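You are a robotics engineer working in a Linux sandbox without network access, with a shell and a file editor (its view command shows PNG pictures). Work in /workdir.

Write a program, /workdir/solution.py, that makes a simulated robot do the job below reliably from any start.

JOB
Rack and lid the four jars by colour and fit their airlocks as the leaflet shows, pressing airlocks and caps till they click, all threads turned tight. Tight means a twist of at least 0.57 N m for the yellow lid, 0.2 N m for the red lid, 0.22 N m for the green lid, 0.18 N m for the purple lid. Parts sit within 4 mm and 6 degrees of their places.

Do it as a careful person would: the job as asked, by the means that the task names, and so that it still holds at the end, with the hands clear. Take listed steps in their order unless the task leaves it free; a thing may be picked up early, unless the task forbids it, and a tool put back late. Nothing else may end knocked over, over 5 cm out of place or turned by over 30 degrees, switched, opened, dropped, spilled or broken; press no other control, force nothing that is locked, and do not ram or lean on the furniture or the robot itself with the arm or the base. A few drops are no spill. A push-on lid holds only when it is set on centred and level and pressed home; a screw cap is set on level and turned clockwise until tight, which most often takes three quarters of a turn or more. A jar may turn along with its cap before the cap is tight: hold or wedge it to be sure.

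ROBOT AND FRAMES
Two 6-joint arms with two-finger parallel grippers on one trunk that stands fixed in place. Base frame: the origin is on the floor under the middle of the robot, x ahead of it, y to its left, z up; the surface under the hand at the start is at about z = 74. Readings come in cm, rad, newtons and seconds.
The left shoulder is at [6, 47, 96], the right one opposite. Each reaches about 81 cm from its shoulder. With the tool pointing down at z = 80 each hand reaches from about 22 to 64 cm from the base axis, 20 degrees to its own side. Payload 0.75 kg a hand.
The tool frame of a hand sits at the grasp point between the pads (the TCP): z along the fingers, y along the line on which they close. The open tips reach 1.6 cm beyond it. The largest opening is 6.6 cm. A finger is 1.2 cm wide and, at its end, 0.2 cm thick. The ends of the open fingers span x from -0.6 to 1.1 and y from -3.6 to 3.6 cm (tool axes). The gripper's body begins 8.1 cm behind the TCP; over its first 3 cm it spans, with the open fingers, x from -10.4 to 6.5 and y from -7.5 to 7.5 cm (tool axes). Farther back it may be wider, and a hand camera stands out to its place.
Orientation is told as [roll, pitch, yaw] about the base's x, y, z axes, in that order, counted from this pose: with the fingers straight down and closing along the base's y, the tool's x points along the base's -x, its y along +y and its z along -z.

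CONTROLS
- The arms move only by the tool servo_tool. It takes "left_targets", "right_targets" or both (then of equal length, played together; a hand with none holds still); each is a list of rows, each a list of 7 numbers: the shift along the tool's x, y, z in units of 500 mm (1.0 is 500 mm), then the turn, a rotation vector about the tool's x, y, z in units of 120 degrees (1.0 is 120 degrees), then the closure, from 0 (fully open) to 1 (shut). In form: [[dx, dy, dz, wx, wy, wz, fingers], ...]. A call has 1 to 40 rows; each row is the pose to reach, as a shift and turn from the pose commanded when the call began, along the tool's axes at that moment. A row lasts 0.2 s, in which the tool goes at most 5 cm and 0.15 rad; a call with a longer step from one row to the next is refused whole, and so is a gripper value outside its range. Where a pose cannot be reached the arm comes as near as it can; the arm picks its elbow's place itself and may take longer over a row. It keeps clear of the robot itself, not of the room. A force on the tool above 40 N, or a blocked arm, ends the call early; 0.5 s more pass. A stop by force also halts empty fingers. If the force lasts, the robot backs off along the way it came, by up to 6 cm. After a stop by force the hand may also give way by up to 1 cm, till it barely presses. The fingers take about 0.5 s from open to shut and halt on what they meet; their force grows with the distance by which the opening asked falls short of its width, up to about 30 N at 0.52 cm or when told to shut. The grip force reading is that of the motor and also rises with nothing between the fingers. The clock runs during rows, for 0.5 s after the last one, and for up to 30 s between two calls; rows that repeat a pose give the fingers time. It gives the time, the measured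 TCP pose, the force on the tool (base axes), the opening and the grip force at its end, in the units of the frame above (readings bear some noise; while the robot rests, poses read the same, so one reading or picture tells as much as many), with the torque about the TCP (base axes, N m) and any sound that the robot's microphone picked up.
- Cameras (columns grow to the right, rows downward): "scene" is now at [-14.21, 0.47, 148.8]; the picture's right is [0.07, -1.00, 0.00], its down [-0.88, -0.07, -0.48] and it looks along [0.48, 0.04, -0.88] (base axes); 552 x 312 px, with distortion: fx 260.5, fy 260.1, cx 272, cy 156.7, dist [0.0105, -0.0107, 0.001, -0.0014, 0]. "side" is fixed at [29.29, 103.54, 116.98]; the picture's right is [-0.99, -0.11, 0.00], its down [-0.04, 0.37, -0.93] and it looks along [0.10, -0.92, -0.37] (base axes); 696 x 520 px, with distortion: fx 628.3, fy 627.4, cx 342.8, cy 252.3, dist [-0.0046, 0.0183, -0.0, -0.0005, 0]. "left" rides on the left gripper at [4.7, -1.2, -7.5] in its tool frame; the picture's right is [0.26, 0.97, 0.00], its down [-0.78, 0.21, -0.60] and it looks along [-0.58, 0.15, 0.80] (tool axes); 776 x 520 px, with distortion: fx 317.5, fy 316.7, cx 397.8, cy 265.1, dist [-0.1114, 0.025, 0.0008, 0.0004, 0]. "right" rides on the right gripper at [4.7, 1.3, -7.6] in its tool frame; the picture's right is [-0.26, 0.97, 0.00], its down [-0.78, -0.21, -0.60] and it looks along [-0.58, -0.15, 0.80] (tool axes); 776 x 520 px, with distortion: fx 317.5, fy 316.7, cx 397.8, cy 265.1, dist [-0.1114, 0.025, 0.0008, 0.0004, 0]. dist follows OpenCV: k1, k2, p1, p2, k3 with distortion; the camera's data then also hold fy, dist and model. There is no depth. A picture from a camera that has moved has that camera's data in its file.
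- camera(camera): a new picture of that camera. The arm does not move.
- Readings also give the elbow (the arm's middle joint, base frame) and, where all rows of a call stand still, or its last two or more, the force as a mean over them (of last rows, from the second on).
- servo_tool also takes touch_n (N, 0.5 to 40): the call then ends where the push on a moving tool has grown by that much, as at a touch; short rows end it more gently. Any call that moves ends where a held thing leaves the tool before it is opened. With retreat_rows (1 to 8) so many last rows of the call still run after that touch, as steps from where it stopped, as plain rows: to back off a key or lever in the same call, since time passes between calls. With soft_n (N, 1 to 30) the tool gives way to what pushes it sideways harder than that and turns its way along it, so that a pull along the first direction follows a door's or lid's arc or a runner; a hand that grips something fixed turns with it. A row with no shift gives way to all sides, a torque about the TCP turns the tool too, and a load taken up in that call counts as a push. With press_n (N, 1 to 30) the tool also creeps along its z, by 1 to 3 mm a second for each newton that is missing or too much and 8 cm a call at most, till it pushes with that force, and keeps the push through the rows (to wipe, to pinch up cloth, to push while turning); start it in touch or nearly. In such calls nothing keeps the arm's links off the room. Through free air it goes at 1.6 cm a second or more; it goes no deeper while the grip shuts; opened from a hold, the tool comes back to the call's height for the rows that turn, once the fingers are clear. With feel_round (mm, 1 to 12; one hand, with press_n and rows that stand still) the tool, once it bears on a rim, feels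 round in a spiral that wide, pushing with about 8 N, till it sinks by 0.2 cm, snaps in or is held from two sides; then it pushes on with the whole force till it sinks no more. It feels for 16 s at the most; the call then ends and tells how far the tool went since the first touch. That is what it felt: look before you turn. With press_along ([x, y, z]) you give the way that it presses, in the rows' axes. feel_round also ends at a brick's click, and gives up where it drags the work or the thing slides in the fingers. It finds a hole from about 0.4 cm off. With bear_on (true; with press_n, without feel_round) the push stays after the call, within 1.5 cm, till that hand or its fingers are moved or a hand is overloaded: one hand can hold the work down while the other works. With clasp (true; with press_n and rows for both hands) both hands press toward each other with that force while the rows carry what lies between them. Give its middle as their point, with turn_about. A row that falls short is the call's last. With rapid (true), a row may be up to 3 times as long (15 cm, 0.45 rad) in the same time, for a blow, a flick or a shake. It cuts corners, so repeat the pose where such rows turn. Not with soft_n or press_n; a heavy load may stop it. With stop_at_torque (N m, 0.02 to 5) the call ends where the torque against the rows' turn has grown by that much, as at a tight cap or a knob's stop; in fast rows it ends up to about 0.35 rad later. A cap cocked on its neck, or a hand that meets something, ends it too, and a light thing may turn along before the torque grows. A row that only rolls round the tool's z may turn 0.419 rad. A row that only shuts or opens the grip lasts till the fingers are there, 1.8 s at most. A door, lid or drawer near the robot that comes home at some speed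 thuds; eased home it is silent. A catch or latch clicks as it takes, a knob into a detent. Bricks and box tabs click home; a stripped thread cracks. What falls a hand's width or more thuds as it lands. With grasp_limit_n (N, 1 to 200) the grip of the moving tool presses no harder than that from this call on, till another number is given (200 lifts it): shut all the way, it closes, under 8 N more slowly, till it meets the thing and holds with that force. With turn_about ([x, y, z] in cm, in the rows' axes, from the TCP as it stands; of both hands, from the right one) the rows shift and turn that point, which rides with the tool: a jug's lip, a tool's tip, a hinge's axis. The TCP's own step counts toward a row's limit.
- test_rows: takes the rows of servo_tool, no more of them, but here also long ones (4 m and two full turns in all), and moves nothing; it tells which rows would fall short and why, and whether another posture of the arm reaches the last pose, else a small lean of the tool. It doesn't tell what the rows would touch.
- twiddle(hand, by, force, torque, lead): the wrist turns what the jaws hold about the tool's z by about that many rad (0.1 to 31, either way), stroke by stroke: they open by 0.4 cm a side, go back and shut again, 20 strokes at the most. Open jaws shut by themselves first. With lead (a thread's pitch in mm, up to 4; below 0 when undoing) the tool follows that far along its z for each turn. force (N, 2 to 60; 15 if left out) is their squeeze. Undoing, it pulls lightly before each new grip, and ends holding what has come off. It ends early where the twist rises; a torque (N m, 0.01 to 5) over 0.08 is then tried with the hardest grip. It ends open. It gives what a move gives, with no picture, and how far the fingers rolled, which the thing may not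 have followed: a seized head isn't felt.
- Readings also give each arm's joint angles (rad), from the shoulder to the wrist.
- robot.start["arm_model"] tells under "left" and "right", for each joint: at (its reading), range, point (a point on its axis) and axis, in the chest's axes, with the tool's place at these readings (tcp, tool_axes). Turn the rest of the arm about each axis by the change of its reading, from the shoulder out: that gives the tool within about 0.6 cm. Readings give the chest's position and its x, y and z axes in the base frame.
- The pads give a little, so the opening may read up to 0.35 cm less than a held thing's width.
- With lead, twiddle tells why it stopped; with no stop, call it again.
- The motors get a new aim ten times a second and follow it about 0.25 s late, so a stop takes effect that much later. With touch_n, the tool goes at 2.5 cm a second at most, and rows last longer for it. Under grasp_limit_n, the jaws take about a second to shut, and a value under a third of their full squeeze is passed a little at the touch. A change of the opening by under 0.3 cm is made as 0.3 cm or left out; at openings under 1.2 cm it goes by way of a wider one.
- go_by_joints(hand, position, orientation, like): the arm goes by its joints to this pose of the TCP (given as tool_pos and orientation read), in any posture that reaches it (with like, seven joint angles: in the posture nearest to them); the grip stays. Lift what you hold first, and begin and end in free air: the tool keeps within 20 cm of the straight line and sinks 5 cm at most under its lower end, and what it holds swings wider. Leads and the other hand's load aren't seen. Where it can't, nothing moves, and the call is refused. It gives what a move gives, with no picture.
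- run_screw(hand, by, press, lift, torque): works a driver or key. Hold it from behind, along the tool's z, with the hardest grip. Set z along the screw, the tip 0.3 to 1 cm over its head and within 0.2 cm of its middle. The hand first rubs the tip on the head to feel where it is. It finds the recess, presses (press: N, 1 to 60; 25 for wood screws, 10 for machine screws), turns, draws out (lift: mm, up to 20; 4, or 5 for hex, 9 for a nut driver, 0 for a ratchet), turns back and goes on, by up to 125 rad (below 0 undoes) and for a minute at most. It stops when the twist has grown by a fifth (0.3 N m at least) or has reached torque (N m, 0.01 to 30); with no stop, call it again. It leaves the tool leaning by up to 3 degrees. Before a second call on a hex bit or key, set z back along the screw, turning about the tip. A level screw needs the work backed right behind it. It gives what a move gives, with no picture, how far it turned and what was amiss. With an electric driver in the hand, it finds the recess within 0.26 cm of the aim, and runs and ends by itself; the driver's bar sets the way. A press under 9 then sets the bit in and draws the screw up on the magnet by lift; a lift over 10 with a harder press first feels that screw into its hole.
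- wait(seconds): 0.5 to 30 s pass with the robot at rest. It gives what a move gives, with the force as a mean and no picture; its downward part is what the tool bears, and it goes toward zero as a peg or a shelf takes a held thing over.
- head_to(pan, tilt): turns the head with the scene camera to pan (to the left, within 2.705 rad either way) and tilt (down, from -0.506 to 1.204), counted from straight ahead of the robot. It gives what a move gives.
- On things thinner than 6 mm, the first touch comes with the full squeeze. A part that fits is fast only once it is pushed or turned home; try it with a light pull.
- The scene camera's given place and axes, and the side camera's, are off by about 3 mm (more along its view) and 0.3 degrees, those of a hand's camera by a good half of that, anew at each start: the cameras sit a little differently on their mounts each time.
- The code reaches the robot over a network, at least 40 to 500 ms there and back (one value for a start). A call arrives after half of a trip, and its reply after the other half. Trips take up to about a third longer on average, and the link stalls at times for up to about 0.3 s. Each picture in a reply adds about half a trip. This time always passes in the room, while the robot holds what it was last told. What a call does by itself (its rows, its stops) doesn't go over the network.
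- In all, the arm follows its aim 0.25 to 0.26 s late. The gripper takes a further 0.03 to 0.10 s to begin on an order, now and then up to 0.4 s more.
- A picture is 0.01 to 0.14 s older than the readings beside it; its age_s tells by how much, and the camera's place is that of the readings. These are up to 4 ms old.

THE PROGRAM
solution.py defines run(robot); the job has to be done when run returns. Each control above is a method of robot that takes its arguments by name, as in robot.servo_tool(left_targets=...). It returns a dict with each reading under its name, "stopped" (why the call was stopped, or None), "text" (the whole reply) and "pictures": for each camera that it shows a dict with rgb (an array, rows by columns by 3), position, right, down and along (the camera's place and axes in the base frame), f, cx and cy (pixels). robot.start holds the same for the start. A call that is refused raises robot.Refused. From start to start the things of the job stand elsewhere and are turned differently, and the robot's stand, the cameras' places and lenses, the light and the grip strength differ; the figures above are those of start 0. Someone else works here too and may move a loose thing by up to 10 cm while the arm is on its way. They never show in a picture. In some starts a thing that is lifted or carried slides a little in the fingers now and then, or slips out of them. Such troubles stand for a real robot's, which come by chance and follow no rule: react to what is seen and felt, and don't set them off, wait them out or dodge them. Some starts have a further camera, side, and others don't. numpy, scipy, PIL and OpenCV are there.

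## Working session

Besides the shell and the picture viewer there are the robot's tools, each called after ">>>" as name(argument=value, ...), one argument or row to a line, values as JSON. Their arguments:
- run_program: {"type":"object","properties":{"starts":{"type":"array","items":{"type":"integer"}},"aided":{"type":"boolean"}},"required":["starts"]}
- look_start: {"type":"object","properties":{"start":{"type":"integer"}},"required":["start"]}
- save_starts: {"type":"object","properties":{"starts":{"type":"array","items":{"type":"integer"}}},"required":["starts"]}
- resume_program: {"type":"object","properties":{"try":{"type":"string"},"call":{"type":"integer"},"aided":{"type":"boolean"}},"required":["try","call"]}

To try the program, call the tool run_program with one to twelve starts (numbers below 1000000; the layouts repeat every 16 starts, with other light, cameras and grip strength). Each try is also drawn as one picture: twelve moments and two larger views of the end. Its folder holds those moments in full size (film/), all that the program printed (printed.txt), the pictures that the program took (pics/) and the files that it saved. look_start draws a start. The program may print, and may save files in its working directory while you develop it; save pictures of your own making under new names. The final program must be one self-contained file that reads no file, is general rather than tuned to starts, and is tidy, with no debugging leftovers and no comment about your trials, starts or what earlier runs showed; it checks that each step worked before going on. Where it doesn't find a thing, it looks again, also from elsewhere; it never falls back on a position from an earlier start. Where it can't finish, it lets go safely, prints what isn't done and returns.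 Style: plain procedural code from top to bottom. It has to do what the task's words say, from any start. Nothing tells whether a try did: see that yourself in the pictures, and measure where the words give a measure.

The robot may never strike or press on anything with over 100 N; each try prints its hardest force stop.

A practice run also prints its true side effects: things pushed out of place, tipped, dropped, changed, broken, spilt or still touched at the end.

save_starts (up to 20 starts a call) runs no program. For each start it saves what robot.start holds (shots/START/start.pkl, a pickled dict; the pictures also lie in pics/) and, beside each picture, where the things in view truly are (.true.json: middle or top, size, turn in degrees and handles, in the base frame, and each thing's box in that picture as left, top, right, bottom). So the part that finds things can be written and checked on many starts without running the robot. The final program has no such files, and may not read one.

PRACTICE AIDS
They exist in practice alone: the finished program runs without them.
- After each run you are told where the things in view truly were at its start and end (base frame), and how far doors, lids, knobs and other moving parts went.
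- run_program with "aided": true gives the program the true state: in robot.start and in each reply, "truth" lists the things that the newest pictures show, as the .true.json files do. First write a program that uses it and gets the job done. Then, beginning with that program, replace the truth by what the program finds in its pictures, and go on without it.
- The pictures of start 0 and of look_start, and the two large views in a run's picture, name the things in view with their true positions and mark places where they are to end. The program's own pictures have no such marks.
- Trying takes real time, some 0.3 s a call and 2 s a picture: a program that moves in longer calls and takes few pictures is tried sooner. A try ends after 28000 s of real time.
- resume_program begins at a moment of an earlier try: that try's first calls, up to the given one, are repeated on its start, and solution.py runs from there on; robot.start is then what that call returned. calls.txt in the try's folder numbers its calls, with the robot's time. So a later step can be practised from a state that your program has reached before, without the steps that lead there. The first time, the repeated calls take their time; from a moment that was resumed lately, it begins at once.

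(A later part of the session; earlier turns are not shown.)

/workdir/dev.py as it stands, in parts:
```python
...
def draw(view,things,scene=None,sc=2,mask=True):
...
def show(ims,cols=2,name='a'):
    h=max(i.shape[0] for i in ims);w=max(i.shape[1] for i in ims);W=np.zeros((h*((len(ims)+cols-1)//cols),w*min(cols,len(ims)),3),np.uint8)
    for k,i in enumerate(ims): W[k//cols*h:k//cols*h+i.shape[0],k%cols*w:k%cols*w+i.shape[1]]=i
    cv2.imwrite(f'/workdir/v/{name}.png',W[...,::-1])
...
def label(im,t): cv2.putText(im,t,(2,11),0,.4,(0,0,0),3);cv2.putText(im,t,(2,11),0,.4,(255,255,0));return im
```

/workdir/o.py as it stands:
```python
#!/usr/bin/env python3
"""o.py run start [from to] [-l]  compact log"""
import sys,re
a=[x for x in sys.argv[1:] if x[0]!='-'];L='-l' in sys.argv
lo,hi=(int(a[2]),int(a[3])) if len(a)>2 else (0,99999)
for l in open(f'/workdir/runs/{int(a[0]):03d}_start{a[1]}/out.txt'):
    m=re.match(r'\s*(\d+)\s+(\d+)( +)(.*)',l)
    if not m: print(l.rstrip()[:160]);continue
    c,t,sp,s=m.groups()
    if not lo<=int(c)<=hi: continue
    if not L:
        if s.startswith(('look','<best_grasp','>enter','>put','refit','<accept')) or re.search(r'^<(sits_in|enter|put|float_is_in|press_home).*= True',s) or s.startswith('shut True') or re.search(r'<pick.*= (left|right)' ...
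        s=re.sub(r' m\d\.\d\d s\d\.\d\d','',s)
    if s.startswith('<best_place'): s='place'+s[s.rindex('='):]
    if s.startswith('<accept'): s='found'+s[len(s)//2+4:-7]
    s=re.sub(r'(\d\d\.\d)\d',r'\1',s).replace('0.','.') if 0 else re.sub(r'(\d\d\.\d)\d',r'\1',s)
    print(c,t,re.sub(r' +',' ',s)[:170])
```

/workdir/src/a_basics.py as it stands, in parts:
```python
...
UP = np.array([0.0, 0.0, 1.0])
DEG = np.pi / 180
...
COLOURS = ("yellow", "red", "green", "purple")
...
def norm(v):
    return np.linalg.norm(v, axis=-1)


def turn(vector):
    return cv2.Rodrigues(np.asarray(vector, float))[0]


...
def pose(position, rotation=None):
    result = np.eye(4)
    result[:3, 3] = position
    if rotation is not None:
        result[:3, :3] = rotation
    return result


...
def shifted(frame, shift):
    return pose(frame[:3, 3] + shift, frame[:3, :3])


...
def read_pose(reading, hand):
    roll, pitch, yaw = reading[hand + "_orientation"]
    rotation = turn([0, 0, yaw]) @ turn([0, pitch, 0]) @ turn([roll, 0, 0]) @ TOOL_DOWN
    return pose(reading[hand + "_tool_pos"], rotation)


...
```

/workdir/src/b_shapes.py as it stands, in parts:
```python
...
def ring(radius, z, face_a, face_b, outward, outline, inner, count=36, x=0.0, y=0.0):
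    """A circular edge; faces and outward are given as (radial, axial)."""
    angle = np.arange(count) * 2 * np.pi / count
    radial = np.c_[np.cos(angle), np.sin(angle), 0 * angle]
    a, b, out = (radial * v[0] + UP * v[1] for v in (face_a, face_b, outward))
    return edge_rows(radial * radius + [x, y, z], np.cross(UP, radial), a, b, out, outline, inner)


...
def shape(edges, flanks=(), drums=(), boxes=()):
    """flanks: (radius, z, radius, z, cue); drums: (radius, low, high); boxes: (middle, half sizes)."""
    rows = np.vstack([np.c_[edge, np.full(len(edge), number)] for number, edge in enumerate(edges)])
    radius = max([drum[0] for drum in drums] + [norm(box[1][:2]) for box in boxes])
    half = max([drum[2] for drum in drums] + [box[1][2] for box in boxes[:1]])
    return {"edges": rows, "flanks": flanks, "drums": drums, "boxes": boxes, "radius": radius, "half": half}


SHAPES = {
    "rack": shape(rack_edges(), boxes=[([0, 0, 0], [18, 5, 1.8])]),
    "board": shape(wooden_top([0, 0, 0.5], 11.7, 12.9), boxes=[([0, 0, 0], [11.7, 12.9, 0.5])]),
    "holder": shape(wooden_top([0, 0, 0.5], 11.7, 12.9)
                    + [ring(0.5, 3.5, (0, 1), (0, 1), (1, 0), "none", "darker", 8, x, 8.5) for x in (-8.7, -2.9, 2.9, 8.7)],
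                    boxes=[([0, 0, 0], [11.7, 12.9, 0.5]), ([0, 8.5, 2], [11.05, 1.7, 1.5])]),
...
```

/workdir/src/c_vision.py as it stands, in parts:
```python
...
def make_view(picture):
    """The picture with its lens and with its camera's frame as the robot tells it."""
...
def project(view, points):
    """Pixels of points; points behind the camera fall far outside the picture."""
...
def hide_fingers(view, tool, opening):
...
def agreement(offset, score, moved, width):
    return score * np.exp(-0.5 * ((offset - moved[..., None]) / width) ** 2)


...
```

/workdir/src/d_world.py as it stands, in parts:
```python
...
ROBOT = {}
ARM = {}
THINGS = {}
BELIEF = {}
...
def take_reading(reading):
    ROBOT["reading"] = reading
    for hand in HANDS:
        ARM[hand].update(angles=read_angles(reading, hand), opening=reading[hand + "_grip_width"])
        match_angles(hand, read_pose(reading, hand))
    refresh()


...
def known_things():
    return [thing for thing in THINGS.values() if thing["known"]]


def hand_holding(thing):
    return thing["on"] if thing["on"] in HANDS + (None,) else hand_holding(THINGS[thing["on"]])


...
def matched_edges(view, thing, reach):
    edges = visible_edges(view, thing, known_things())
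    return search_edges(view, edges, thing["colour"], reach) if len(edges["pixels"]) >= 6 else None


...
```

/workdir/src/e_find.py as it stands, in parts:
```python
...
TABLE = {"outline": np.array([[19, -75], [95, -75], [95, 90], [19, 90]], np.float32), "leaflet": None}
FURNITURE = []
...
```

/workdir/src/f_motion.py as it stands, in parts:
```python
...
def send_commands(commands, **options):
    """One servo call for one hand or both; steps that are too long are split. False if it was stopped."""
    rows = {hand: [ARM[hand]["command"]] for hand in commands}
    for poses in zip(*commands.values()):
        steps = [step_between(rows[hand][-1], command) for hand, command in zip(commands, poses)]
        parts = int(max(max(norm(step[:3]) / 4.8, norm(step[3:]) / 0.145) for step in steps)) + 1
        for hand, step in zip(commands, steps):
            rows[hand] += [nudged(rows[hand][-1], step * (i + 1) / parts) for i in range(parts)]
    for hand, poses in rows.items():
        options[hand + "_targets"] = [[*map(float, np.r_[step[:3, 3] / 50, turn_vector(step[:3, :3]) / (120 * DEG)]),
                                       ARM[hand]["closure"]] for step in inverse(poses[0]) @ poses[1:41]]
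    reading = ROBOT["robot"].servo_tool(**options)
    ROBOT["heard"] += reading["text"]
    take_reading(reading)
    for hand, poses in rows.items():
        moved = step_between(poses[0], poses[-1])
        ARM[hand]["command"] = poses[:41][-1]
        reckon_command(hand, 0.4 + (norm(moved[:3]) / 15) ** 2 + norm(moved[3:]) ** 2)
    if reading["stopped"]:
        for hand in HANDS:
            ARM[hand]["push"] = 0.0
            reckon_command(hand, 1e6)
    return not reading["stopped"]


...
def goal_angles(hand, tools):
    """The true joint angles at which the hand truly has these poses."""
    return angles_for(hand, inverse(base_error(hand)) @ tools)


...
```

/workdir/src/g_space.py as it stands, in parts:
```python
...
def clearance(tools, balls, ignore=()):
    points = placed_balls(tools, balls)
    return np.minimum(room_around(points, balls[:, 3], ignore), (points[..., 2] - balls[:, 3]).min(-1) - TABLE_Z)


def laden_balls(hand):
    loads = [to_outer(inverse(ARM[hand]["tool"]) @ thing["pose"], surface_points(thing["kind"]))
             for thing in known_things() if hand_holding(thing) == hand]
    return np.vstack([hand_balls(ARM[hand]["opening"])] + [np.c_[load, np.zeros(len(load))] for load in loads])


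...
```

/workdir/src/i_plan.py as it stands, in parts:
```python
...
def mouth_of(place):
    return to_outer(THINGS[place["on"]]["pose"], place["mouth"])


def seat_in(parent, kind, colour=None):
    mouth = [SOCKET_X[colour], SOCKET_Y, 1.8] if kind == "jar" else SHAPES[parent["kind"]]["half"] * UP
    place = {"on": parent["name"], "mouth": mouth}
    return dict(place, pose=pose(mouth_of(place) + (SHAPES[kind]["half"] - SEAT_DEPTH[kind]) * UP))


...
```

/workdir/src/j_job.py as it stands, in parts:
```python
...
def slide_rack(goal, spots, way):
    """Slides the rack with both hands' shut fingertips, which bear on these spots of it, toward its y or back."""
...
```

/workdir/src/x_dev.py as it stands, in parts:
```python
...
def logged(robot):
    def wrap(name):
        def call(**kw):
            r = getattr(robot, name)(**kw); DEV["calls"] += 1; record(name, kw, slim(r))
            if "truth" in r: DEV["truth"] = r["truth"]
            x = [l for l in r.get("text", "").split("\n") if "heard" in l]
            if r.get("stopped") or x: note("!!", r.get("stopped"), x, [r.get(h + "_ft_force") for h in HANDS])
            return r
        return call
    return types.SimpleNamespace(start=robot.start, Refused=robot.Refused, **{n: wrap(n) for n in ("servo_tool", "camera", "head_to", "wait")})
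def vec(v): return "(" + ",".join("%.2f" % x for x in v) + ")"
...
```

```bash
cd /workdir && ./o.py 13 0 170 200 -l | cut -c1-140; echo ...;  ./o.py 13 0 343 407 -l | cut -c1-140 | grep -v best_grasp
```

```text
170 315 look l purple lid(30.8,53.4,79.9) t0 m0.81 s0.77 rack m0.00 in(0.45,-0.07,1.15)
170 315 <pick purple lid(30.8,53.4,79.9) t0 m0.81 s0.77 = left
170 315 place= 0.85 @purple jar(32.0,-1.03,86.2) t0 (32.1,-1.10,87.4)
170 315 >put left purple lid(30.8,53.4,79.9) t0 m0.81 s0.77 @purple jar(32.0,-1.03,86.2) t0 (32.1,-1.10,87.4) True
173 324 look l purple lid(32.5,-1.12,89.6) t0 m0.78 s0.77 rack m0.77 in(0.44,-0.07,1.16)
173 324 >enter left purple lid(32.5,-1.12,89.6) t0 m0.78 s0.77 @purple jar(32.0,-1.03,86.2) t0
175 326 look l purple lid(32.3,-1.16,88.7) t1 m0.78 s0.77 rack m0.77 in(0.45,-0.07,1.15)
177 328 look l purple lid(32.2,-1.11,87.9) t1 m0.79 s0.78 rack m0.77 in(0.45,-0.07,1.14)
182 337 look l purple lid(32.2,-1.25,86.9) t1 m0.83 s0.77 rack m0.82 in(0.45,-0.07,1.16)
185 340 look l purple lid(32.0,-1.07,87.2) t0 m0.83 s0.78 rack m0.81 in(0.45,-0.07,1.16)
190 348 look l purple lid(32.3,-1.27,86.8) t1 m0.85 s0.78 rack m0.80 in(0.45,-0.06,1.17)
193 352 look l purple lid(32.2,-1.02,86.9) t1 m0.87 s0.78 rack m0.76 in(0.45,-0.06,1.17)
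198 359 look l purple lid(32.5,-1.38,86.9) t0 m0.85 s0.76 rack m0.77 in(0.46,-0.06,1.16)
...
343 583 look l yellow lid(30.9,45.6,79.8) t0 m0.91 s0.90 err(-0.12,-0.04,-0.06) T0 rack m0.86 in(0.38,-0.06,1.15)
343 583 <pick yellow lid(30.9,45.6,79.8) t0 m0.91 s0.90 err(-0.12,-0.04,-0.06) T0 = left
343 583 place= 0.19 @yellow jar(31.8,26.0,86.2) t0 (31.8,26.1,87.4)
343 583 >put left yellow lid(30.9,45.6,79.8) t0 m0.91 s0.90 err(-0.12,-0.04,-0.06) T0 @yellow jar(31.8,26.0,86.2) t0 (31.8,26.1,87.4) True
345 587 look l yellow lid(32.1,26.0,89.4) t1 m0.75 s0.90 err(-0.11,0.10,-0.00) T1 rack m0.81 in(0.38,-0.07,1.14)
345 587 >enter left yellow lid(32.1,26.0,89.4) t1 m0.75 s0.90 err(-0.11,0.10,-0.00) T1 @yellow jar(31.8,26.0,86.2) t0
347 590 look l yellow lid(31.9,25.9,88.4) t0 m0.78 s0.91 err(-0.11,0.01,0.00) T1 rack m0.83 in(0.39,-0.07,1.14)
349 592 look l yellow lid(32.0,25.9,87.6) t0 m0.81 s0.90 err(-0.09,0.09,0.04) T1 rack m0.83 in(0.38,-0.07,1.14)
354 599 refit m0.44 (0.01,-0.04,-0.01) yellow jar(31.8,25.8,80.5) t1 m0.84 s0.53 err(-0.05,0.03,0.02) T1
354 599 look l yellow lid(32.0,25.5,86.9) t2 m0.87 s0.90 err(-0.13,0.14,-0.07) T3 rack m0.78 in(0.37,-0.07,1.14)
357 603 look l yellow lid(31.9,25.6,87.6) t0 m0.85 s0.86 err(-0.12,0.08,-0.05) T1 rack m0.83 in(0.38,-0.07,1.13)
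360 607 refit m0.21 (0.07,-0.17,0.07) yellow jar(31.9,25.7,80.5) t2 m0.81 s0.45 err(-0.09,0.01,-0.07) T2
360 607 look l yellow lid(32.1,25.4,87.0) t1 m0.88 s0.87 err(-0.10,0.04,-0.01) T2 rack m0.83 in(0.37,-0.07,1.13)
363 611 look l yellow lid(32.2,25.3,87.8) t1 m0.82 s0.86 err(-0.08,0.06,-0.03) T1 rack m0.84 in(0.38,-0.06,1.13)
368 619 refit m0.18 (0.10,-0.16,-0.00) yellow jar(31.9,25.6,80.5) t2 m0.84 s0.44 err(-0.04,0.06,-0.06) T2
368 619 look l yellow lid(32.3,25.5,87.0) t1 m0.87 s0.87 err(-0.07,0.07,0.00) T2 rack m0.81 in(0.37,-0.07,1.12)
371 622 look l yellow lid(32.2,25.4,87.7) t1 m0.84 s0.87 err(-0.08,0.02,-0.06) T1 rack m0.80 in(0.37,-0.06,1.12)
376 630 look l yellow lid(31.9,25.8,86.1) t0 m0.84 s0.87 err(-0.13,0.08,-0.04) T1 rack m0.83 in(0.38,-0.07,1.12)
376 630 <enter = True
379 634 refit m0.23 (-0.13,0.06,-0.14) yellow jar(31.8,25.9,80.4) t1 m0.72 s0.38 err(-0.09,-0.00,-0.10) T0
379 634 look l yellow lid(31.6,26.0,86.0) t1 m0.92 s1.00 err(-0.30,0.14,-0.19) T0 rack m0.89
379 634 <sits_in yellow lid(31.6,26.0,86.0) t1 m0.26 s1.00 err(-0.30,0.14,-0.19) T0 @yellow jar(31.8,26.0,86.2) t0 0.75 = False
379 634 <put = False
379 634 >bring yellow lid(31.6,26.0,86.0) t1 m0.26 s1.00 err(-0.30,0.14,-0.19) T0 @yellow jar(31.8,25.8,86.1) t0 
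381 637 look l yellow lid(31.7,26.0,86.1) t0 m0.90 s1.00 err(-0.13,0.08,-0.03) T0 rack m0.86
383 639 look l yellow lid(31.7,26.0,86.1) t0 m0.87 s1.00 err(-0.11,0.09,-0.02) T0 rack m0.86
386 644 look l yellow lid(31.7,26.0,86.1) t1 m0.79 s1.00 err(-0.12,0.08,-0.04) T0 rack m0.83
388 648 shut True 5.17 29.9
390 650 look l yellow lid(31.5,26.0,89.8) t1 m0.82 s0.90 err(-0.08,0.05,-0.03) T1 rack m0.76 in(0.48,-0.07,1.20)
390 650 <pick yellow lid(31.5,26.0,89.8) t1 m0.82 s0.90 err(-0.08,0.05,-0.03) T1 = left
390 650 place= 0.19 @yellow jar(31.8,25.8,86.1) t0 (31.8,25.9,87.4)
390 650 >put left yellow lid(31.5,26.0,89.8) t1 m0.82 s0.90 err(-0.08,0.05,-0.03) T1 @yellow jar(31.8,25.8,86.1) t0 (31.8,25.9,87.4) True
392 652 refit m0.09 (0.30,-0.42,1.35) yellow jar(32.0,25.5,81.8) t15 m0.70 s0.60 err(0.12,-0.42,-1.61) T1
392 652 look l yellow lid(31.8,25.9,89.0) t0 m0.82 s0.90 err(-0.09,0.09,-0.03) T1 rack m0.82 in(0.48,-0.07,1.20)
392 652 >enter left yellow lid(31.8,25.9,89.0) t0 m0.82 s0.90 err(-0.09,0.09,-0.03) T1 @yellow jar(31.8,25.8,86.1) t0
394 654 refit m0.12 (-0.58,1.07,1.62) yellow jar(31.5,26.5,83.4) t1 m0.74 s0.53 err(-0.06,0.05,-0.09) T1
394 654 look l yellow lid(31.5,26.6,89.1) t0 m0.83 s0.90 err(-0.07,0.09,-0.03) T1 rack m0.75 in(0.48,-0.07,1.19)
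396 657 refit m0.17 (-0.05,-0.07,0.94) yellow jar(31.4,26.5,84.3) t1 m0.81 s0.53 err(-0.11,-0.01,-0.05) T1
396 657 look l yellow lid(31.5,26.4,90.0) t1 m0.84 s0.90 err(-0.16,0.08,-0.02) T1 rack m0.78 in(0.48,-0.07,1.19)
401 665 look l yellow lid(31.6,26.3,89.6) t0 m0.83 s0.90 err(-0.09,0.13,-0.04) T1 rack m0.80 in(0.48,-0.07,1.19)
401 665 <enter = True
404 669 look l yellow lid(31.5,26.4,89.7) t0 m0.12 s1.00 rack m0.87
404 669 <sits_in yellow lid(31.5,26.4,89.7) t0 m0.12 s1.00 @yellow jar(31.8,25.8,86.1) t0 0.75 = False
404 669 <put = False
404 669 >bring yellow lid(31.5,26.4,89.7) t0 m0.12 s1.00 @yellow jar(31.6,26.4,90.1) t0 
406 673 <lose yellow lid(31.5,26.4,89.7) t0 m0.05 s1.00 = None
406 673 look l yellow lid(31.5,26.4,89.7) t0 m0.05 s1.00 rack m0.94
407 675 <pick yellow lid(31.5,26.4,89.7) t0 m0.05 s1.00 = None
407 675 >search 
```

```bash
cd /workdir && cat >> dev.py <<'E'
_LOGS={}
def log_of(run,s):
    if (run,s) not in _LOGS:
        f=open(f'/workdir/runs/{run:03d}_start{s}/log.pkl','rb');out=[]
        try:
            while True: out.append(pickle.load(f))
        except EOFError: pass
        _LOGS[run,s]=out
    return _LOGS[run,s]
def set_state(st):
    st=pickle.loads(pickle.dumps(st));THINGS.clear();THINGS.update(st['THINGS']);ARM.update(st['ARM']);TABLE.update(st['TABLE']);FURNITURE[:]=st['FURNITURE'];BELIEF.update(st['BELIEF'])
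    if BELIEF['cov'].ndim==1: BELIEF['cov']=np.diag(BELIEF['cov'])
def view_at(run,s,call):
    """the view of the look at or before this call, with the state after it"""
    L=log_of(run,s);r=[r for r in L if r[1]=='look' and r[0]<=call][-1];c=[x for x in L if x[0]==r[0] and x[1]=='camera'][0]
    set_state(r[3]);cam=r[2]['camera'];p=dict(c[3]['pictures'][cam]);p['rgb']=cv2.imdecode(p['rgb'],1);v=make_view(p);v['told']=v['frame'];v.update(r[2],raw=p['rgb'],truth=c[3].get('truth'),call=r[0])
    hide_fingers(v,ARM[cam]['tool'],ARM[cam]['opening']);return v
def snap(run,s,call,name=None,half=5,size=330,marks=True):
    v=view_at(run,s,call)
    if name is None: return label(cv2.resize(draw(v,known_things(),sc=1) if marks else v['raw'],None,fx=size/520,fy=size/520,interpolation=cv2.INTER_AREA)[::-1,::-1].copy(),f'{s}:{v["call"]}')
    p=THINGS[name]['pose'][:3,3];c=project(v,p);k=v['lens'][0]/norm(v['frame'][:3,3]-p)*half;sc=size/2/k
    im=cv2.warpAffine(v['raw'],np.array([[sc,0,size/2-sc*c[0]],[0,sc,size/2-sc*c[1]]]),(size,size),flags=cv2.INTER_CUBIC)
    for t in known_things() if marks else ():
        e=matched_edges(v,t,3)
        if e:
            g=agreement(e['offset'],e['score'],np.zeros(len(e['pixels'])),1.5).max(1)
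            for q,a in zip(e['pixels'],g): cv2.circle(im,tuple(np.clip(((q-c)*sc+size/2)*16,-9999,99999).astype(int).tolist()),20,(0,255,255) if a>.3 else (255,0,255),-1,cv2.LINE_AA,4)
    return label(im[::-1,::-1].copy(),f'{s}:{v["call"]} {name} m{THINGS[name]["match"]:.2f}')
E
cat > s.py <<'E'
#!/usr/bin/env python3
"""s.py run start call[:name[:half]] ...  (-n no marks, -cN cols, -sN size)"""
from dev import *
o={x[1]:x[2:] for x in sys.argv[1:] if x[0]=='-'};a=[x for x in sys.argv[1:] if x[0]!='-'];ims=[];s=int(a[1])
for x in a[2:]:
    if x[0]=='@': s=int(x[1:]);continue
    w=x.split(':');ims.append(snap(int(a[0]),s,int(w[0]),w[1].replace('_',' ') if len(w)>1 else None,float(w[2]) if len(w)>2 else 5,int(o.get('s',330)),'n' not in o))
show(ims,int(o.get('c',3)))
E
chmod +x s.py; ./s.py 13 0 175:purple_lid:6 177:purple_lid:6 182:purple_lid:6 379:yellow_lid:6 @3 372:red_lid:7 899:cap_4:4 -s400
```

```text
(no output)
```

View /workdir/v/a.png

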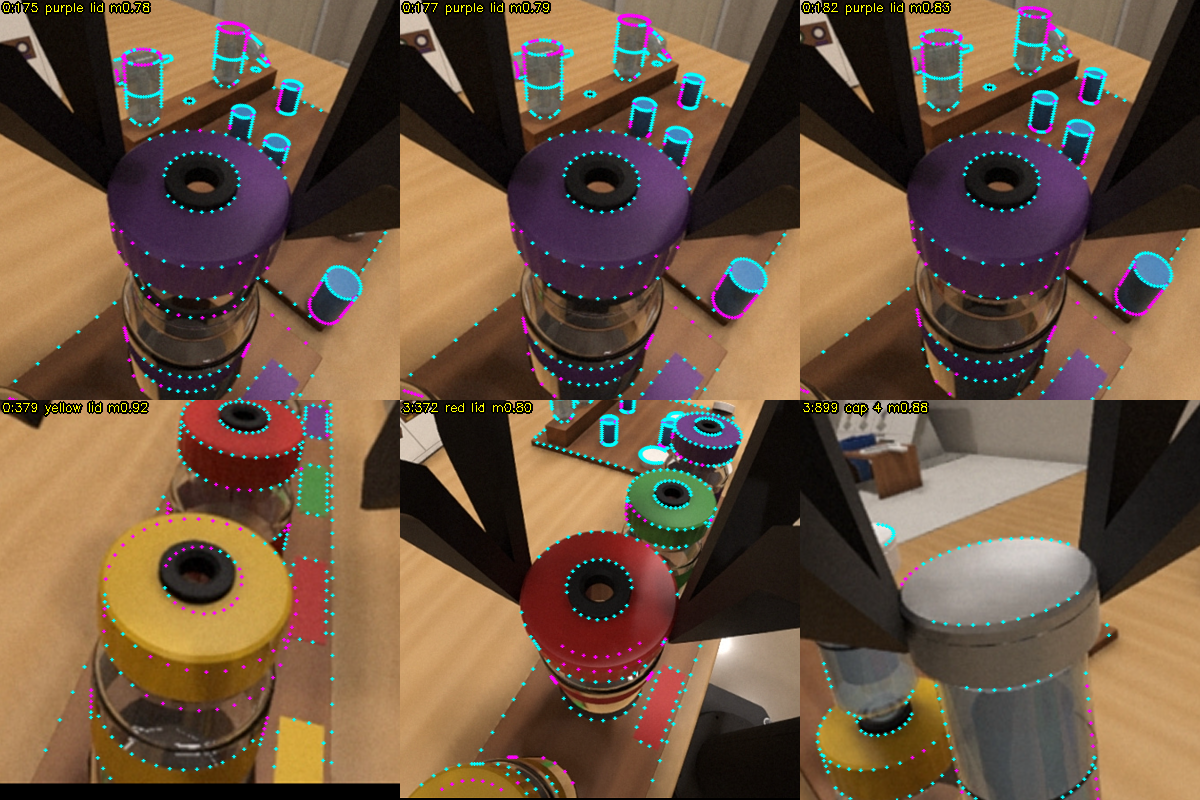

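```bash
cd /workdir && grep -l feel_round ex/* src_old/*; cat > t18.py <<'E'
from dev import *
run,s,lo,hi=map(int,sys.argv[1:5]);name=sys.argv[5].replace('_',' ');par=sys.argv[6].replace('_',' ')
for r in log_of(run,s):
    if r[1]=='look' and r[0]<=hi: set_state(r[3])
    if lo<=r[0]<=hi and r[1] in('servo_tool','look'):
        if r[1]=='servo_tool': take_reading(r[3]);T=r[3].get('truth',[])
        t,p=THINGS[name],THINGS[par];m=mouth_of(seat_in(p,t['kind'],t['colour']));h=hand_holding(t) or 'left'
        off=THINGS['rack']['pose'][:3,3]-T[0]['centre'] if T else 0
        tr=lambda t:min(T,key=lambda x:norm(t['pose'][:3,3]-off-x['centre']))
        print(r[0],r[1][:4],len(r[2].get(h+'_targets',[])),t['pose'][:3,3]-m-SHAPES[t['kind']]['half']*UP,'F',ROBOT['reading'][h+'_ft_force'],*((np.array(tr(t)['centre'])-tr(p)['centre'],tr(t)['tilt'],tr(p)['tilt']) if T else ()))
E
python3 t18.py 13 0 346 376 yellow_lid yellow_jar;python3 t18.py 13 0 176 199 purple_lid purple_jar | cut -c1-60
```

```text
346 serv 4 [0.08 0.02 1.47] F [2.2, -1.6, -3.1] [0.2 0.  7.9] 1 0
347 look 0 [ 0.19 -0.05  1.44] F [2.2, -1.6, -3.1] [0.2 0.  7.9] 1 0
348 serv 3 [ 0.11 -0.02  0.69] F [8.4, -3.5, 0.6] [ 0.2 -0.1  7.2] 1 0
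349 look 0 [ 0.22 -0.08  0.67] F [8.4, -3.5, 0.6] [ 0.2 -0.1  7.2] 1 0
350 serv 4 [-0.06 -0.01  0.44] F [-8.2, 3.1, -2.7] [ 0.  -0.1  6.9] 1 0
351 serv 4 [-0.1   0.01  0.2 ] F [-2.0, 2.5, -2.6] [0.  0.  6.7] 1 0
352 serv 4 [ 0.03 -0.01  0.39] F [0.3, 1.5, -0.8] [ 0.1 -0.1  6.9] 1 0
353 serv 6 [ 0.16 -0.4  -0.03] F [1.2, 1.0, 15.5] [ 0.3 -0.4  6.5] 3 1
354 look 0 [ 0.19 -0.17 -0.04] F [1.2, 1.0, 15.5] [ 0.3 -0.4  6.5] 3 1
355 serv 3 [ 0.19 -0.07  0.47] F [-2.8, 2.5, -3.7] [ 0.4 -0.4  7. ] 3 0
356 serv 3 [-0.03 -0.01  0.7 ] F [5.4, -3.3, -1.0] [ 0.2 -0.4  7.2] 1 0
357 look 0 [ 0.16 -0.31  0.74] F [5.4, -3.3, -1.0] [ 0.2 -0.4  7.2] 1 0
358 serv 4 [ 0.02 -0.02  0.37] F [3.0, -1.4, -1.9] [ 0.1 -0.2  6.8] 1 0
359 serv 6 [ 0.3  -0.37  0.06] F [1.2, -1.4, 15.2] [ 0.3 -0.3  6.4] 2 2
360 look 0 [ 0.27 -0.1   0.02] F [1.2, -1.4, 15.2] [ 0.3 -0.3  6.4] 2 2
361 serv 3 [0.35 0.04 0.72] F [2.2, -0.7, -1.7] [ 0.6 -0.3  7.2] 2 0
362 serv 3 [ 0.17 -0.13  0.91] F [0.0, -1.1, -1.4] [ 0.4 -0.5  7.4] 1 0
363 look 0 [ 0.38 -0.54  0.87] F [0.0, -1.1, -1.4] [ 0.4 -0.5  7.4] 1 0
364 serv 5 [ 0.21 -0.02  0.29] F [2.0, -2.0, -0.8] [0.4 0.  6.8] 1 0
365 serv 4 [ 0.26 -0.02  0.31] F [0.3, 1.8, -0.3] [0.4 0.  6.8] 1 0
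366 serv 4 [0.07 0.04 0.24] F [1.7, -2.9, -3.2] [0.2 0.  6.7] 1 0
367 serv 6 [ 0.39 -0.35  0.03] F [-2.3, 4.4, 18.3] [ 0.4 -0.2  6.4] 2 2
368 look 0 [ 0.29 -0.01  0.01] F [-2.3, 4.4, 18.3] [ 0.4 -0.2  6.4] 2 2
369 serv 3 [0.23 0.13 0.74] F [-2.6, -0.7, -1.2] [ 0.5 -0.3  7.2] 2 0
370 serv 3 [0.05 0.04 0.76] F [3.4, -1.3, -3.1] [ 0.3 -0.4  7.3] 1 0
371 look 0 [ 0.27 -0.31  0.78] F [3.4, -1.3, -3.1] [ 0.3 -0.4  7.3] 1 0
372 serv 5 [ 0.03 -0.05  0.48] F [-0.2, 1.5, -2.3] [ 0.2 -0.2  6.9] 1 0
373 serv 4 [-0.03  0.06  0.21] F [-0.6, 0.9, -1.5] [ 0.1 -0.1  6.7] 1 0
374 serv 4 [0.04 0.02 0.34] F [2.4, -3.2, -2.4] [ 0.2 -0.2  6.8] 1 0
375 serv 6 [-0.08  0.11 -0.8 ] F [2.3, 0.1, 3.6] [ 0.1 -0.1  5.7] 1 1
376 look 0 [-0.01  0.04 -0.82] F [2.3, 0.1, 3.6] [ 0.1 -0.1  5.7] 1 1
176 serv 4 [ 0.11 -0.06  0.92] F [4.8, -11.2, 2.5] [0. 0. 0.
177 look 0 [ 0.21 -0.1   0.93] F [4.8, -11.2, 2.5] [0. 0. 0.
178 serv 5 [0.07 0.03 0.52] F [5.0, -9.6, 3.5] [0. 0. 0.] 0 
179 serv 4 [-0.02  0.02  0.63] F [-4.0, 7.3, -0.2] [0. 0. 0.
180 serv 4 [ 0.01 -0.06  0.59] F [2.8, -3.8, 0.2] [0. 0. 0.]
181 serv 7 [ 0.13 -0.22 -0.03] F [-0.2, 0.5, 5.6] [0. 0. 0.]
182 look 0 [ 0.19 -0.21 -0.08] F [-0.2, 0.5, 5.6] [0. 0. 0.]
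183 serv 3 [ 0.08 -0.15  0.12] F [-3.9, 8.4, -5.8] [0. 0. 0.
184 serv 3 [-0.11  0.02  0.24] F [6.7, -11.3, -1.4] [0. 0. 0
185 look 0 [-0.03 -0.04  0.21] F [6.7, -11.3, -1.4] [0. 0. 0
186 serv 4 [-0.02 -0.02  0.15] F [2.1, -7.6, -1.4] [0. 0. 0.
187 serv 4 [-0.03  0.16  0.15] F [-0.3, 1.1, -2.1] [0. 0. 0.
188 serv 4 [-0.01  0.1   0.1 ] F [5.6, -9.1, -0.6] [0. 0. 0.
189 serv 6 [ 0.09 -0.19 -0.12] F [-5.3, 10.5, 2.6] [0. 0. 0.
190 look 0 [ 0.19 -0.21 -0.13] F [-5.3, 10.5, 2.6] [0. 0. 0.
191 serv 3 [ 0.15 -0.23  0.3 ] F [7.0, -12.7, -0.2] [0. 0. 0
192 serv 3 [ 0.05  0.08 -0.05] F [3.1, -8.7, -2.9] [0. 0. 0.
193 look 0 [ 0.15  0.03 -0.06] F [3.1, -8.7, -2.9] [0. 0. 0.
194 serv 4 [ 0.05 -0.01  0.03] F [-3.5, 3.7, -4.1] [0. 0. 0.
195 serv 4 [ 0.18 -0.    0.07] F [2.0, -2.4, -0.4] [0. 0. 0.
196 serv 4 [ 0.1  -0.04 -0.04] F [1.8, -3.3, -1.2] [0. 0. 0.
197 serv 5 [ 0.28 -0.34 -0.04] F [0.0, 1.2, 3.4] [0. 0. 0.] 
198 look 0 [ 0.39 -0.34 -0.04] F [0.0, 1.2, 3.4] [0. 0. 0.] 
199 serv 3 [ 0.45 -0.49  0.57] F [4.0, -6.9, -0.1] [0. 0. 0.
```

```bash
cd /workdir && ./o.py 13 0 620 2199 | cut -c1-125 | grep -v "twist_felt\|fit_all\|<follow\|go_to_see" | head -70
```

```text
620 1186 !! stopped in row 5 (right hand): the force on the tool passed its limit at 40 N (the readings are from after the st
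633 1217 !! stopped in row 5 (right hand): the force on the tool passed its limit at 41 N (the readings are from after the st
634 1219 !! stopped in row 5 (right hand): the force on the tool passed its limit at 40 N (the readings are from after the st
637 1227 >tighten_with_both_hands right purple jar(32.1,-1.07,80.5) t0 err(0.24,-0.27,-0.05) T0 purple lid(31.9,-0.64,85.7) t
650 1246 <tighten_with_both_hands = 0.00
670 1289 >search 
751 1474 <search = True
751 1474 >bring yellow lid(35.8,17.1,78.9) t20 @yellow jar(31.0,25.1,89.8) t0 
753 1478 <lose yellow lid(35.8,17.1,78.9) t20 = None
754 1481 <pick yellow lid(35.8,17.1,78.9) t20 = None
754 1481 >search 
852 1708 <search = False
852 1708 >search 
950 1941 <search = False
950 1941 >bring airlock 1(48.5,-11.5,79.8) t1 err(0.12,0.12,-0.02) T0 @red lid(31.9,16.9,88.6) t0 
961 1960 place= 4.44 @red lid(31.9,16.9,88.6) t0 (31.7,16.5,90.6)
975 1984 !! None ['heard: snap'] [[-0.4, 0.4, 0.7], [5.2, 15.2, 26.3]]
979 1991 >bring airlock 3(48.6,-22.9,79.7) t0 @green lid(32.0,8.03,88.7) t0 
990 2010 place= 0.34 @green lid(32.0,8.03,88.7) t0 (31.9,7.74,92.2)
1001 2029 !! None ['heard: snap'] [[0.5, -0.3, 0.1], [0.0, -0.9, 26.2]]
1005 2037 >bring airlock 4(55.7,-38.4,75.6) t90 @purple lid(32.1,-0.95,88.7) t0 
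1015 2055 place= 18.8 @None(43.0,-40.5,75.6) t90 (43.9,-41.3,76.4)
1023 2067 <put = False
1023 2067 >bring airlock 4(42.9,-40.5,75.5) t90 @purple lid(32.1,-0.95,88.7) t0 
1033 2083 place= 2.20 @purple lid(32.1,-0.95,88.7) t0 (32.1,-1.36,90.5)
1054 2119 !! None ['heard: snap'] [[0.1, -0.9, 0.2], [-1.8, -0.6, 21.8]]
1058 2126 >bring float 1(43.2,-19.2,76.7) t5 err(0.14,0.27,0.04) T0 @airlock 1(31.9,16.8,93.7) t0 
1070 2150 place= 4.14 @airlock 1(31.9,16.8,93.7) t0 (31.7,16.3,95.0)
1093 2187 >bring float 3(43.1,-28.3,76.7) t1 err(0.35,0.11,0.04) T0 @airlock 3(32.1,7.91,93.7) t0 
1104 2206 place= 0.61 @airlock 3(32.1,7.91,93.7) t0 (31.8,7.40,95.3)
1119 2230 >bring float 4(38.2,-17.8,76.8) t0 err(0.24,0.16,0.07) T0 @airlock 4(32.1,-1.02,93.7) t0 
1129 2248 place= 0.07 @airlock 4(32.1,-1.02,93.7) t0 (32.0,-1.05,95.5)
1143 2271 >bring cap 4(34.6,-11.4,75.7) t1 err(0.29,0.16,0.09) T0 @airlock 1(32.0,16.7,92.8) t0 
1154 2291 place= 4.21 @airlock 1(32.0,16.7,92.8) t0 (31.6,16.2,94.0)
1214 2383 <enter = False
1214 2383 <put = False
1214 2383 place= 22.0 @None(43.0,-40.5,75.9) t90 (41.7,-40.6,76.5)
1223 2400 <lose cap 4(43.1,-40.7,75.8) t91 err(0.69,0.34,-0.08) T90 = None
1223 2400 <put = False
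1223 2400 >search 
1317 2622 <search = False
1317 2622 >bring cap 3(34.6,-23.1,75.6) t1 @airlock 1(32.0,16.9,92.8) t0 
1330 2647 place= 4.47 @airlock 1(32.0,16.9,92.8) t0 (31.6,16.3,94.0)
1389 2741 <enter = False
1389 2741 <put = False
1389 2741 place= 16.8 @None(44.5,6.00,74.6) t0 (44.3,5.00,76.0)
1397 2754 <put = False
1397 2754 >search 
1492 2981 <search = False
1492 2981 >bring cap 3(44.5,5.37,74.6) t1 @airlock 1(32.0,17.0,92.8) t0 
1503 2999 place= 0.06 @airlock 1(32.0,17.0,92.8) t0 (31.9,17.0,94.5)
1514 3017 !! None ['heard: snap'] [[0.9, 1.4, 21.9], [0.8, 0.2, -0.1]]
1518 3025 >bring cap 2(30.1,-17.3,75.6) t1 err(0.25,-0.01,-0.00) T0 @airlock 3(32.1,8.00,92.8) t0 
1530 3050 place= 0.56 @airlock 3(32.1,8.00,92.8) t0 (31.6,7.59,94.2)
1541 3070 !! None ['heard: snap'] [[0.5, -0.5, -0.2], [-1.8, -5.4, 17.6]]
1545 3078 >bring cap 1(27.6,-30.6,75.4) t27 @airlock 4(32.1,-0.89,92.9) t0 
1555 3096 place= 13.5 @None(32.5,-19.5,75.6) t0 (32.8,-18.7,76.9)
1563 3108 <put = False
1563 3108 >bring cap 1(32.5,-19.4,75.6) t0 @airlock 4(32.1,-0.87,92.9) t0 
1573 3125 place= 0.01 @airlock 4(32.1,-0.87,92.9) t0 (31.7,-1.39,94.3)
1594 3160 !! None ['heard: snap'] [[0.0, -0.4, -0.1], [-4.7, -11.6, 21.2]]
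1598 3168 <sits_in cap 1(26.6,-6.22,91.9) t19 @airlock 4(32.1,-0.87,92.9) t0 0.93 = False
1598 3168 >search 
1697 3412 <search = False
1697 3412 >search 
1796 3653 <search = False
1796 3653 >search 
1895 3891 <search = False
1895 3891 >search 
1994 4133 <search = False
```

```bash
cd /workdir && python3 t18.py 13 0 1577 1598 cap_1 airlock_4 | cut -c1-62; cat > t19.py <<'E'
from dev import *
run,s,lo,hi=map(int,sys.argv[1:5]);h=sys.argv[5]
for r in log_of(run,s):
    if lo<=r[0]<=hi and r[1]=='servo_tool':
        q=r[3];print(r[0],len(r[2].get(h+'_targets',[])),q[h+'_tool_pos'],np.array(q[h+'_orientation'])/DEG,q[h+'_grip_width'],q[h+'_ft_force'],[(x['centre'],x['tilt']) for x in q.get('truth',[]) if any(n.replace('_',' ') in x['name'] for n in sys.argv[6:])])
E
python3 t19.py 13 0 1590 1598 right purple; ./s.py 13 0 1593:cap_1:7 1598 404:yellow_jar:12 -s330 -n
```

```text
1590 4 [27.2, -5.33, 94.66] [ -4.87 -26.01  65.03] 3.7 [3.9, 7.6, 1.9] [([30.7, -2.5, 81.0], 19)]
1591 6 [27.2, -5.22, 94.02] [ -4.93 -26.64  65.2 ] 3.7 [-1.2, -1.2, 3.3] [([30.6, -2.5, 80.9], 19)]
1593 7 [27.2, -5.39, 93.64] [ -5.1  -26.01  65.32] 3.7 [2.7, 5.0, 19.4] [([30.6, -2.5, 80.9], 19)]
1594 7 [27.21, -5.71, 93.26] [ -5.39 -25.1   65.66] 3.71 [-4.7, -11.6, 21.2] [([30.6, -2.6, 80.9], 20)]
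1595 5 [27.13, -5.77, 93.29] [ -5.56 -24.69  65.89] 3.73 [1.7, -0.9, 2.3] [([30.6, -2.6, 80.9], 21)]
1596 1 [27.14, -5.75, 93.3] [ -5.61 -24.81  65.89] 5.02 [1.8, 3.0, 2.5] [([30.6, -2.6, 81.0], 21)]
1597 8 [26.42, -7.07, 99.94] [ -6.02 -24.58  65.32] 5.02 [5.4, 9.0, 3.2] [([30.6, -2.6, 81.0], 21)]Traceback (most recent call last):
  File "/workdir/t18.py", line 8, in <module>
    off=THINGS['rack']['pose'][:3,3]-T[0]['centre'] if T else 0
                                                       ^
NameError: name 'T' is not defined. Did you mean: 't'?
```

View /workdir/v/a.png

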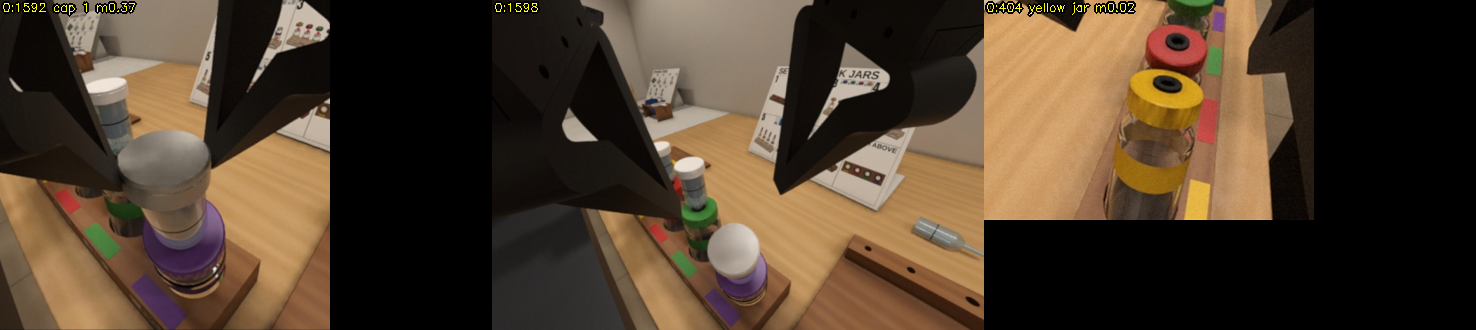

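```bash
cd /workdir && sed -i 's/^for r in log_of(run,s):/T=[]\nfor r in log_of(run,s):/' t18.py; python3 t19.py 13 0 1575 1589 right purple;  python3 t18.py 13 0 1578 1589 cap_1 airlock_4 | cut -c1-36; python3 t19.py 13 0 399 403 left yellow
```

```text
1576 4 [31.28, -2.27, 96.2] [ -5.16 -26.01  64.86] 3.7 [-4.8, -8.6, -4.4] [([31.7, -1.7, 80.5], 0)]
1578 3 [31.27, -2.24, 95.3] [ -5.16 -26.01  64.86] 3.7 [-2.7, -2.8, -2.7] [([31.7, -1.7, 80.5], 0)]
1580 4 [31.31, -2.04, 95.22] [ -4.98 -26.41  65.43] 3.7 [-1.5, -0.4, -0.4] [([31.7, -1.7, 80.5], 0)]
1581 4 [31.39, -2.14, 94.99] [ -5.21 -26.01  64.92] 3.7 [-0.5, -1.3, -0.2] [([31.7, -1.7, 80.5], 0)]
1582 4 [31.34, -2.11, 95.0] [ -4.98 -26.01  64.69] 3.7 [0.2, -0.4, -1.2] [([31.7, -1.7, 80.5], 0)]
1583 6 [31.25, -2.09, 94.02] [ -4.98 -25.9   65.09] 3.7 [-2.0, -4.1, -1.9] [([31.7, -1.7, 80.5], 1)]
1585 3 [31.19, -2.28, 94.27] [ -5.1  -25.32  65.09] 3.7 [-0.8, -3.6, -5.1] [([31.6, -1.8, 80.5], 1)]
1586 6 [29.16, -4.6, 94.47] [ -4.81 -25.9   64.97] 3.7 [2.8, 5.5, -2.2] [([31.0, -2.3, 80.8], 12)]
1588 7 [27.17, -5.22, 94.59] [ -4.87 -26.01  65.03] 3.7 [2.8, 7.9, -0.6] [([30.7, -2.5, 80.9], 19)]
1589 4 [27.14, -5.3, 94.58] [ -4.87 -25.78  65.49] 3.7 [1.2, 4.6, -0.7] [([30.7, -2.5, 81.0], 19)]
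1578 serv 3 [-0.06 -0.1   0.64] F [-
1579 look 0 [-0.08 -0.25  0.57] F [-
1580 serv 4 [0.   0.09 0.56] F [-1.5
1581 serv 4 [ 0.08 -0.02  0.31] F [-
1582 serv 4 [0.03 0.01 0.33] F [0.2,
1583 serv 6 [-0.05  0.04 -0.65] F [-
1584 look 0 [ 2.    2.48 -0.14] F [-
1585 serv 3 [1.98 2.35 0.16] F [-0.8
1586 serv 6 [-0.04  0.04  0.36] F [2
1587 look 0 [ 2.02  0.7  -0.  ] F [2
1588 serv 7 [0.05 0.15 0.17] F [2.8,
1589 serv 4 [0.01 0.07 0.16] F [1.2,
399 4 [31.42, 25.75, 92.0] [ -0.4 -23.2 -91.5] 5.17 [6.3, -3.9, -2.2] [([31.4, 25.6, 85.3], 1), ([31.5, 25.5, 91.0], 1)]
400 6 [31.45, 25.77, 90.69] [ -0.23 -23.09 -91.9 ] 5.17 [3.9, -2.3, -1.0] [([31.5, 25.6, 84.0], 1), ([31.5, 25.5, 89.7], 1)]
402 1 [31.42, 25.77, 90.7] [ -0.29 -23.09 -91.9 ] 6.46 [-4.3, 1.2, -1.8] [([31.4, 23.8, 81.2], 22), ([31.4, 21.6, 86.5], 22)]
403 8 [31.49, 27.52, 97.13] [ -0.17 -22.98 -91.33] 6.46 [-2.8, 0.0, -5.4] [([31.4, 23.8, 81.2], 22), ([31.4, 21.6, 86.5], 22)]
```

```bash
cd /workdir && cat > t20.py <<'E'
from dev import *
run=int(sys.argv[1])
for s in map(int,sys.argv[2:]):
  for c in COLOURS[:3]:
    last=None;out=[]
    for r in log_of(run,s):
        if r[1]=='servo_tool':
            T={x['name']:x for x in r[3]['truth']};l,j=T.get(c+' lid'),T.get(c+' banded jar')
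            if l and j and abs(l['centre'][2]-j['centre'][2]-5.4)<.4:
                if last and max(abs((l['yaw']-last[0]+180)%360-180),abs((j['yaw']-last[1]+180)%360-180))>25: out.append('%d/%d'%((last[0]-l['yaw']+20)%360-20,(last[1]-j['yaw']+20)%360-20))
                last=l['yaw'],j['yaw']
    print(s,c,out[:7])
E
python3 t20.py 13 0 3; ./s.py 13 0 1223:cap_4:4 1219:cap_4:4 @3 305 307 -s300 -n -c4; cat > t21.py <<'E'
from dev import *
r=[r for r in log_of(13,3) if r[1]=='checkpoint' and r[2]=='slide_rack'][1];set_state(r[3])
def follow(p,*a): print('follow',{h:len(x) for h,x in p.items()});return True
_t=travel
def travel(h,g,*a): print(h,g[:3,3],'z',g[:3,2],'x',g[:3,0],goal_angles(h,g),[clearance(np.array([shifted(g,z*UP)]),laden_balls(h))[0].round(1) for z in (0,3,6,9,12)],ARM[h]['opening']);r=_t(h,g,*a);print(r);return True
def look(h): pass
try: slide_rack(pose([47.1,3.14,75.8],turn(-87*DEG*UP)),{"left": [-16, -5.5, 0.8], "right": [16, -5.5, 0.8]}, 1)
except KeyError: pass
E
python3 t21.py | head -8
```

```text
0 yellow []
0 red ['156/3', '141/2', '136/6', '115/102', '50/49']
0 green ['155/1', '142/3', '136/2', '115/96', '51/51']
3 yellow ['155/4', '142/11', '136/18', '116/82', '49/48', '148/148']
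3 red ['155/9', '142/1', '136/2', '115/94', '51/50', '149/148', '148/148']
3 green ['155/1', '142/0', '135/6', '115/96', '47/41', '147/147']
```

View /workdir/v/a.png

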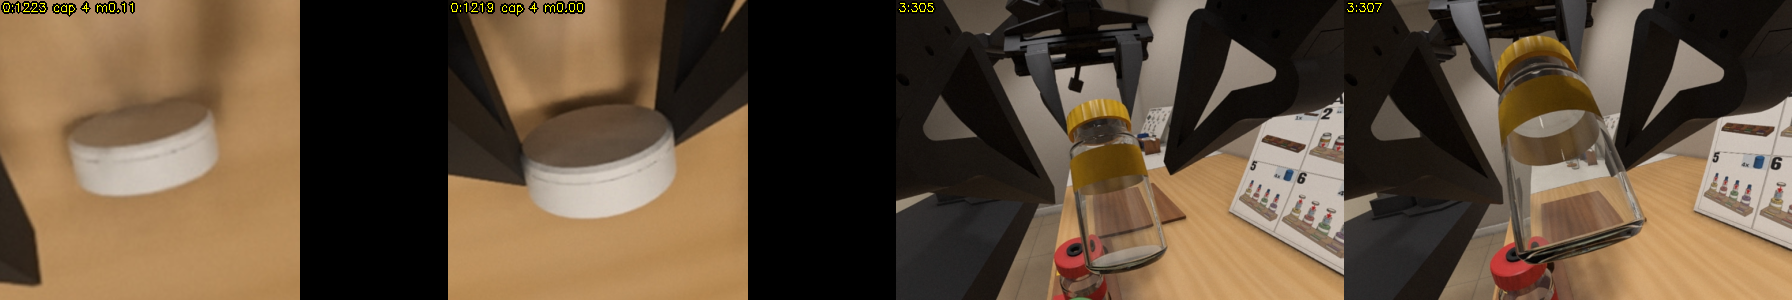

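```bash
cd /workdir && sed -i 's/^from dev import \*/exec(open("dev.py").read())/' t21.py && python3 t21.py | head -8; cat > t22.py <<'E'
exec(open("dev.py").read())
SHAPES['cap']=shape([ring(1.88, 0.57, (0, 1), (1, 0), (1, -1), "greyer", "crease", 48),ring(1.84, -0.6, (0, -1), (1, 0), (1, 1), "greyer", "none", 36)],flanks=[(1.84,-.5,1.84,.4,'greyer')],drums=[(1.9, -0.6, 0.6)])
show([snap(13,s,c,n,3.2,240) for s,c,n in [(0,1223,'cap 4'),(0,1219,'cap 4'),(0,1148,'cap 4'),(0,1152,'cap 4'),(0,1154,'cap 4'),(0,1160,'cap 4'),(3,884,'cap 4'),(3,889,'cap 4'),(3,892,'cap 4'),(3,897,'cap 4'),(3,881,'cap 3'),(3,12,'cap 1')]],6)
E
python3 t22.py
```

```text
left [23.85 17.96 81.62] z [ 0.34  0.   -0.94] x [ 0.94 -0.    0.34] [-1.21  0.21  2.25  0.57  0.63  1.47] [np.float64(1.3), np.float64(2.5), np.float64(2.5), np.float64(2.5), np.float64(2.5)] 6.48
follow {'left': 38}
True
right [ 24.87 -14.51  81.73] z [-0.32  0.56 -0.77] x [ 0.38 -0.66 -0.64] [ 0.7   0.38  2.17  1.08  0.81 -2.26] [np.float64(0.2), np.float64(0.6), np.float64(0.6), np.float64(1.1), np.float64(1.9)] 5.0
False
follow {'left': 43, 'right': 43}
follow {'left': 74, 'right': 74}
follow {'left': 41, 'right': 41}
```

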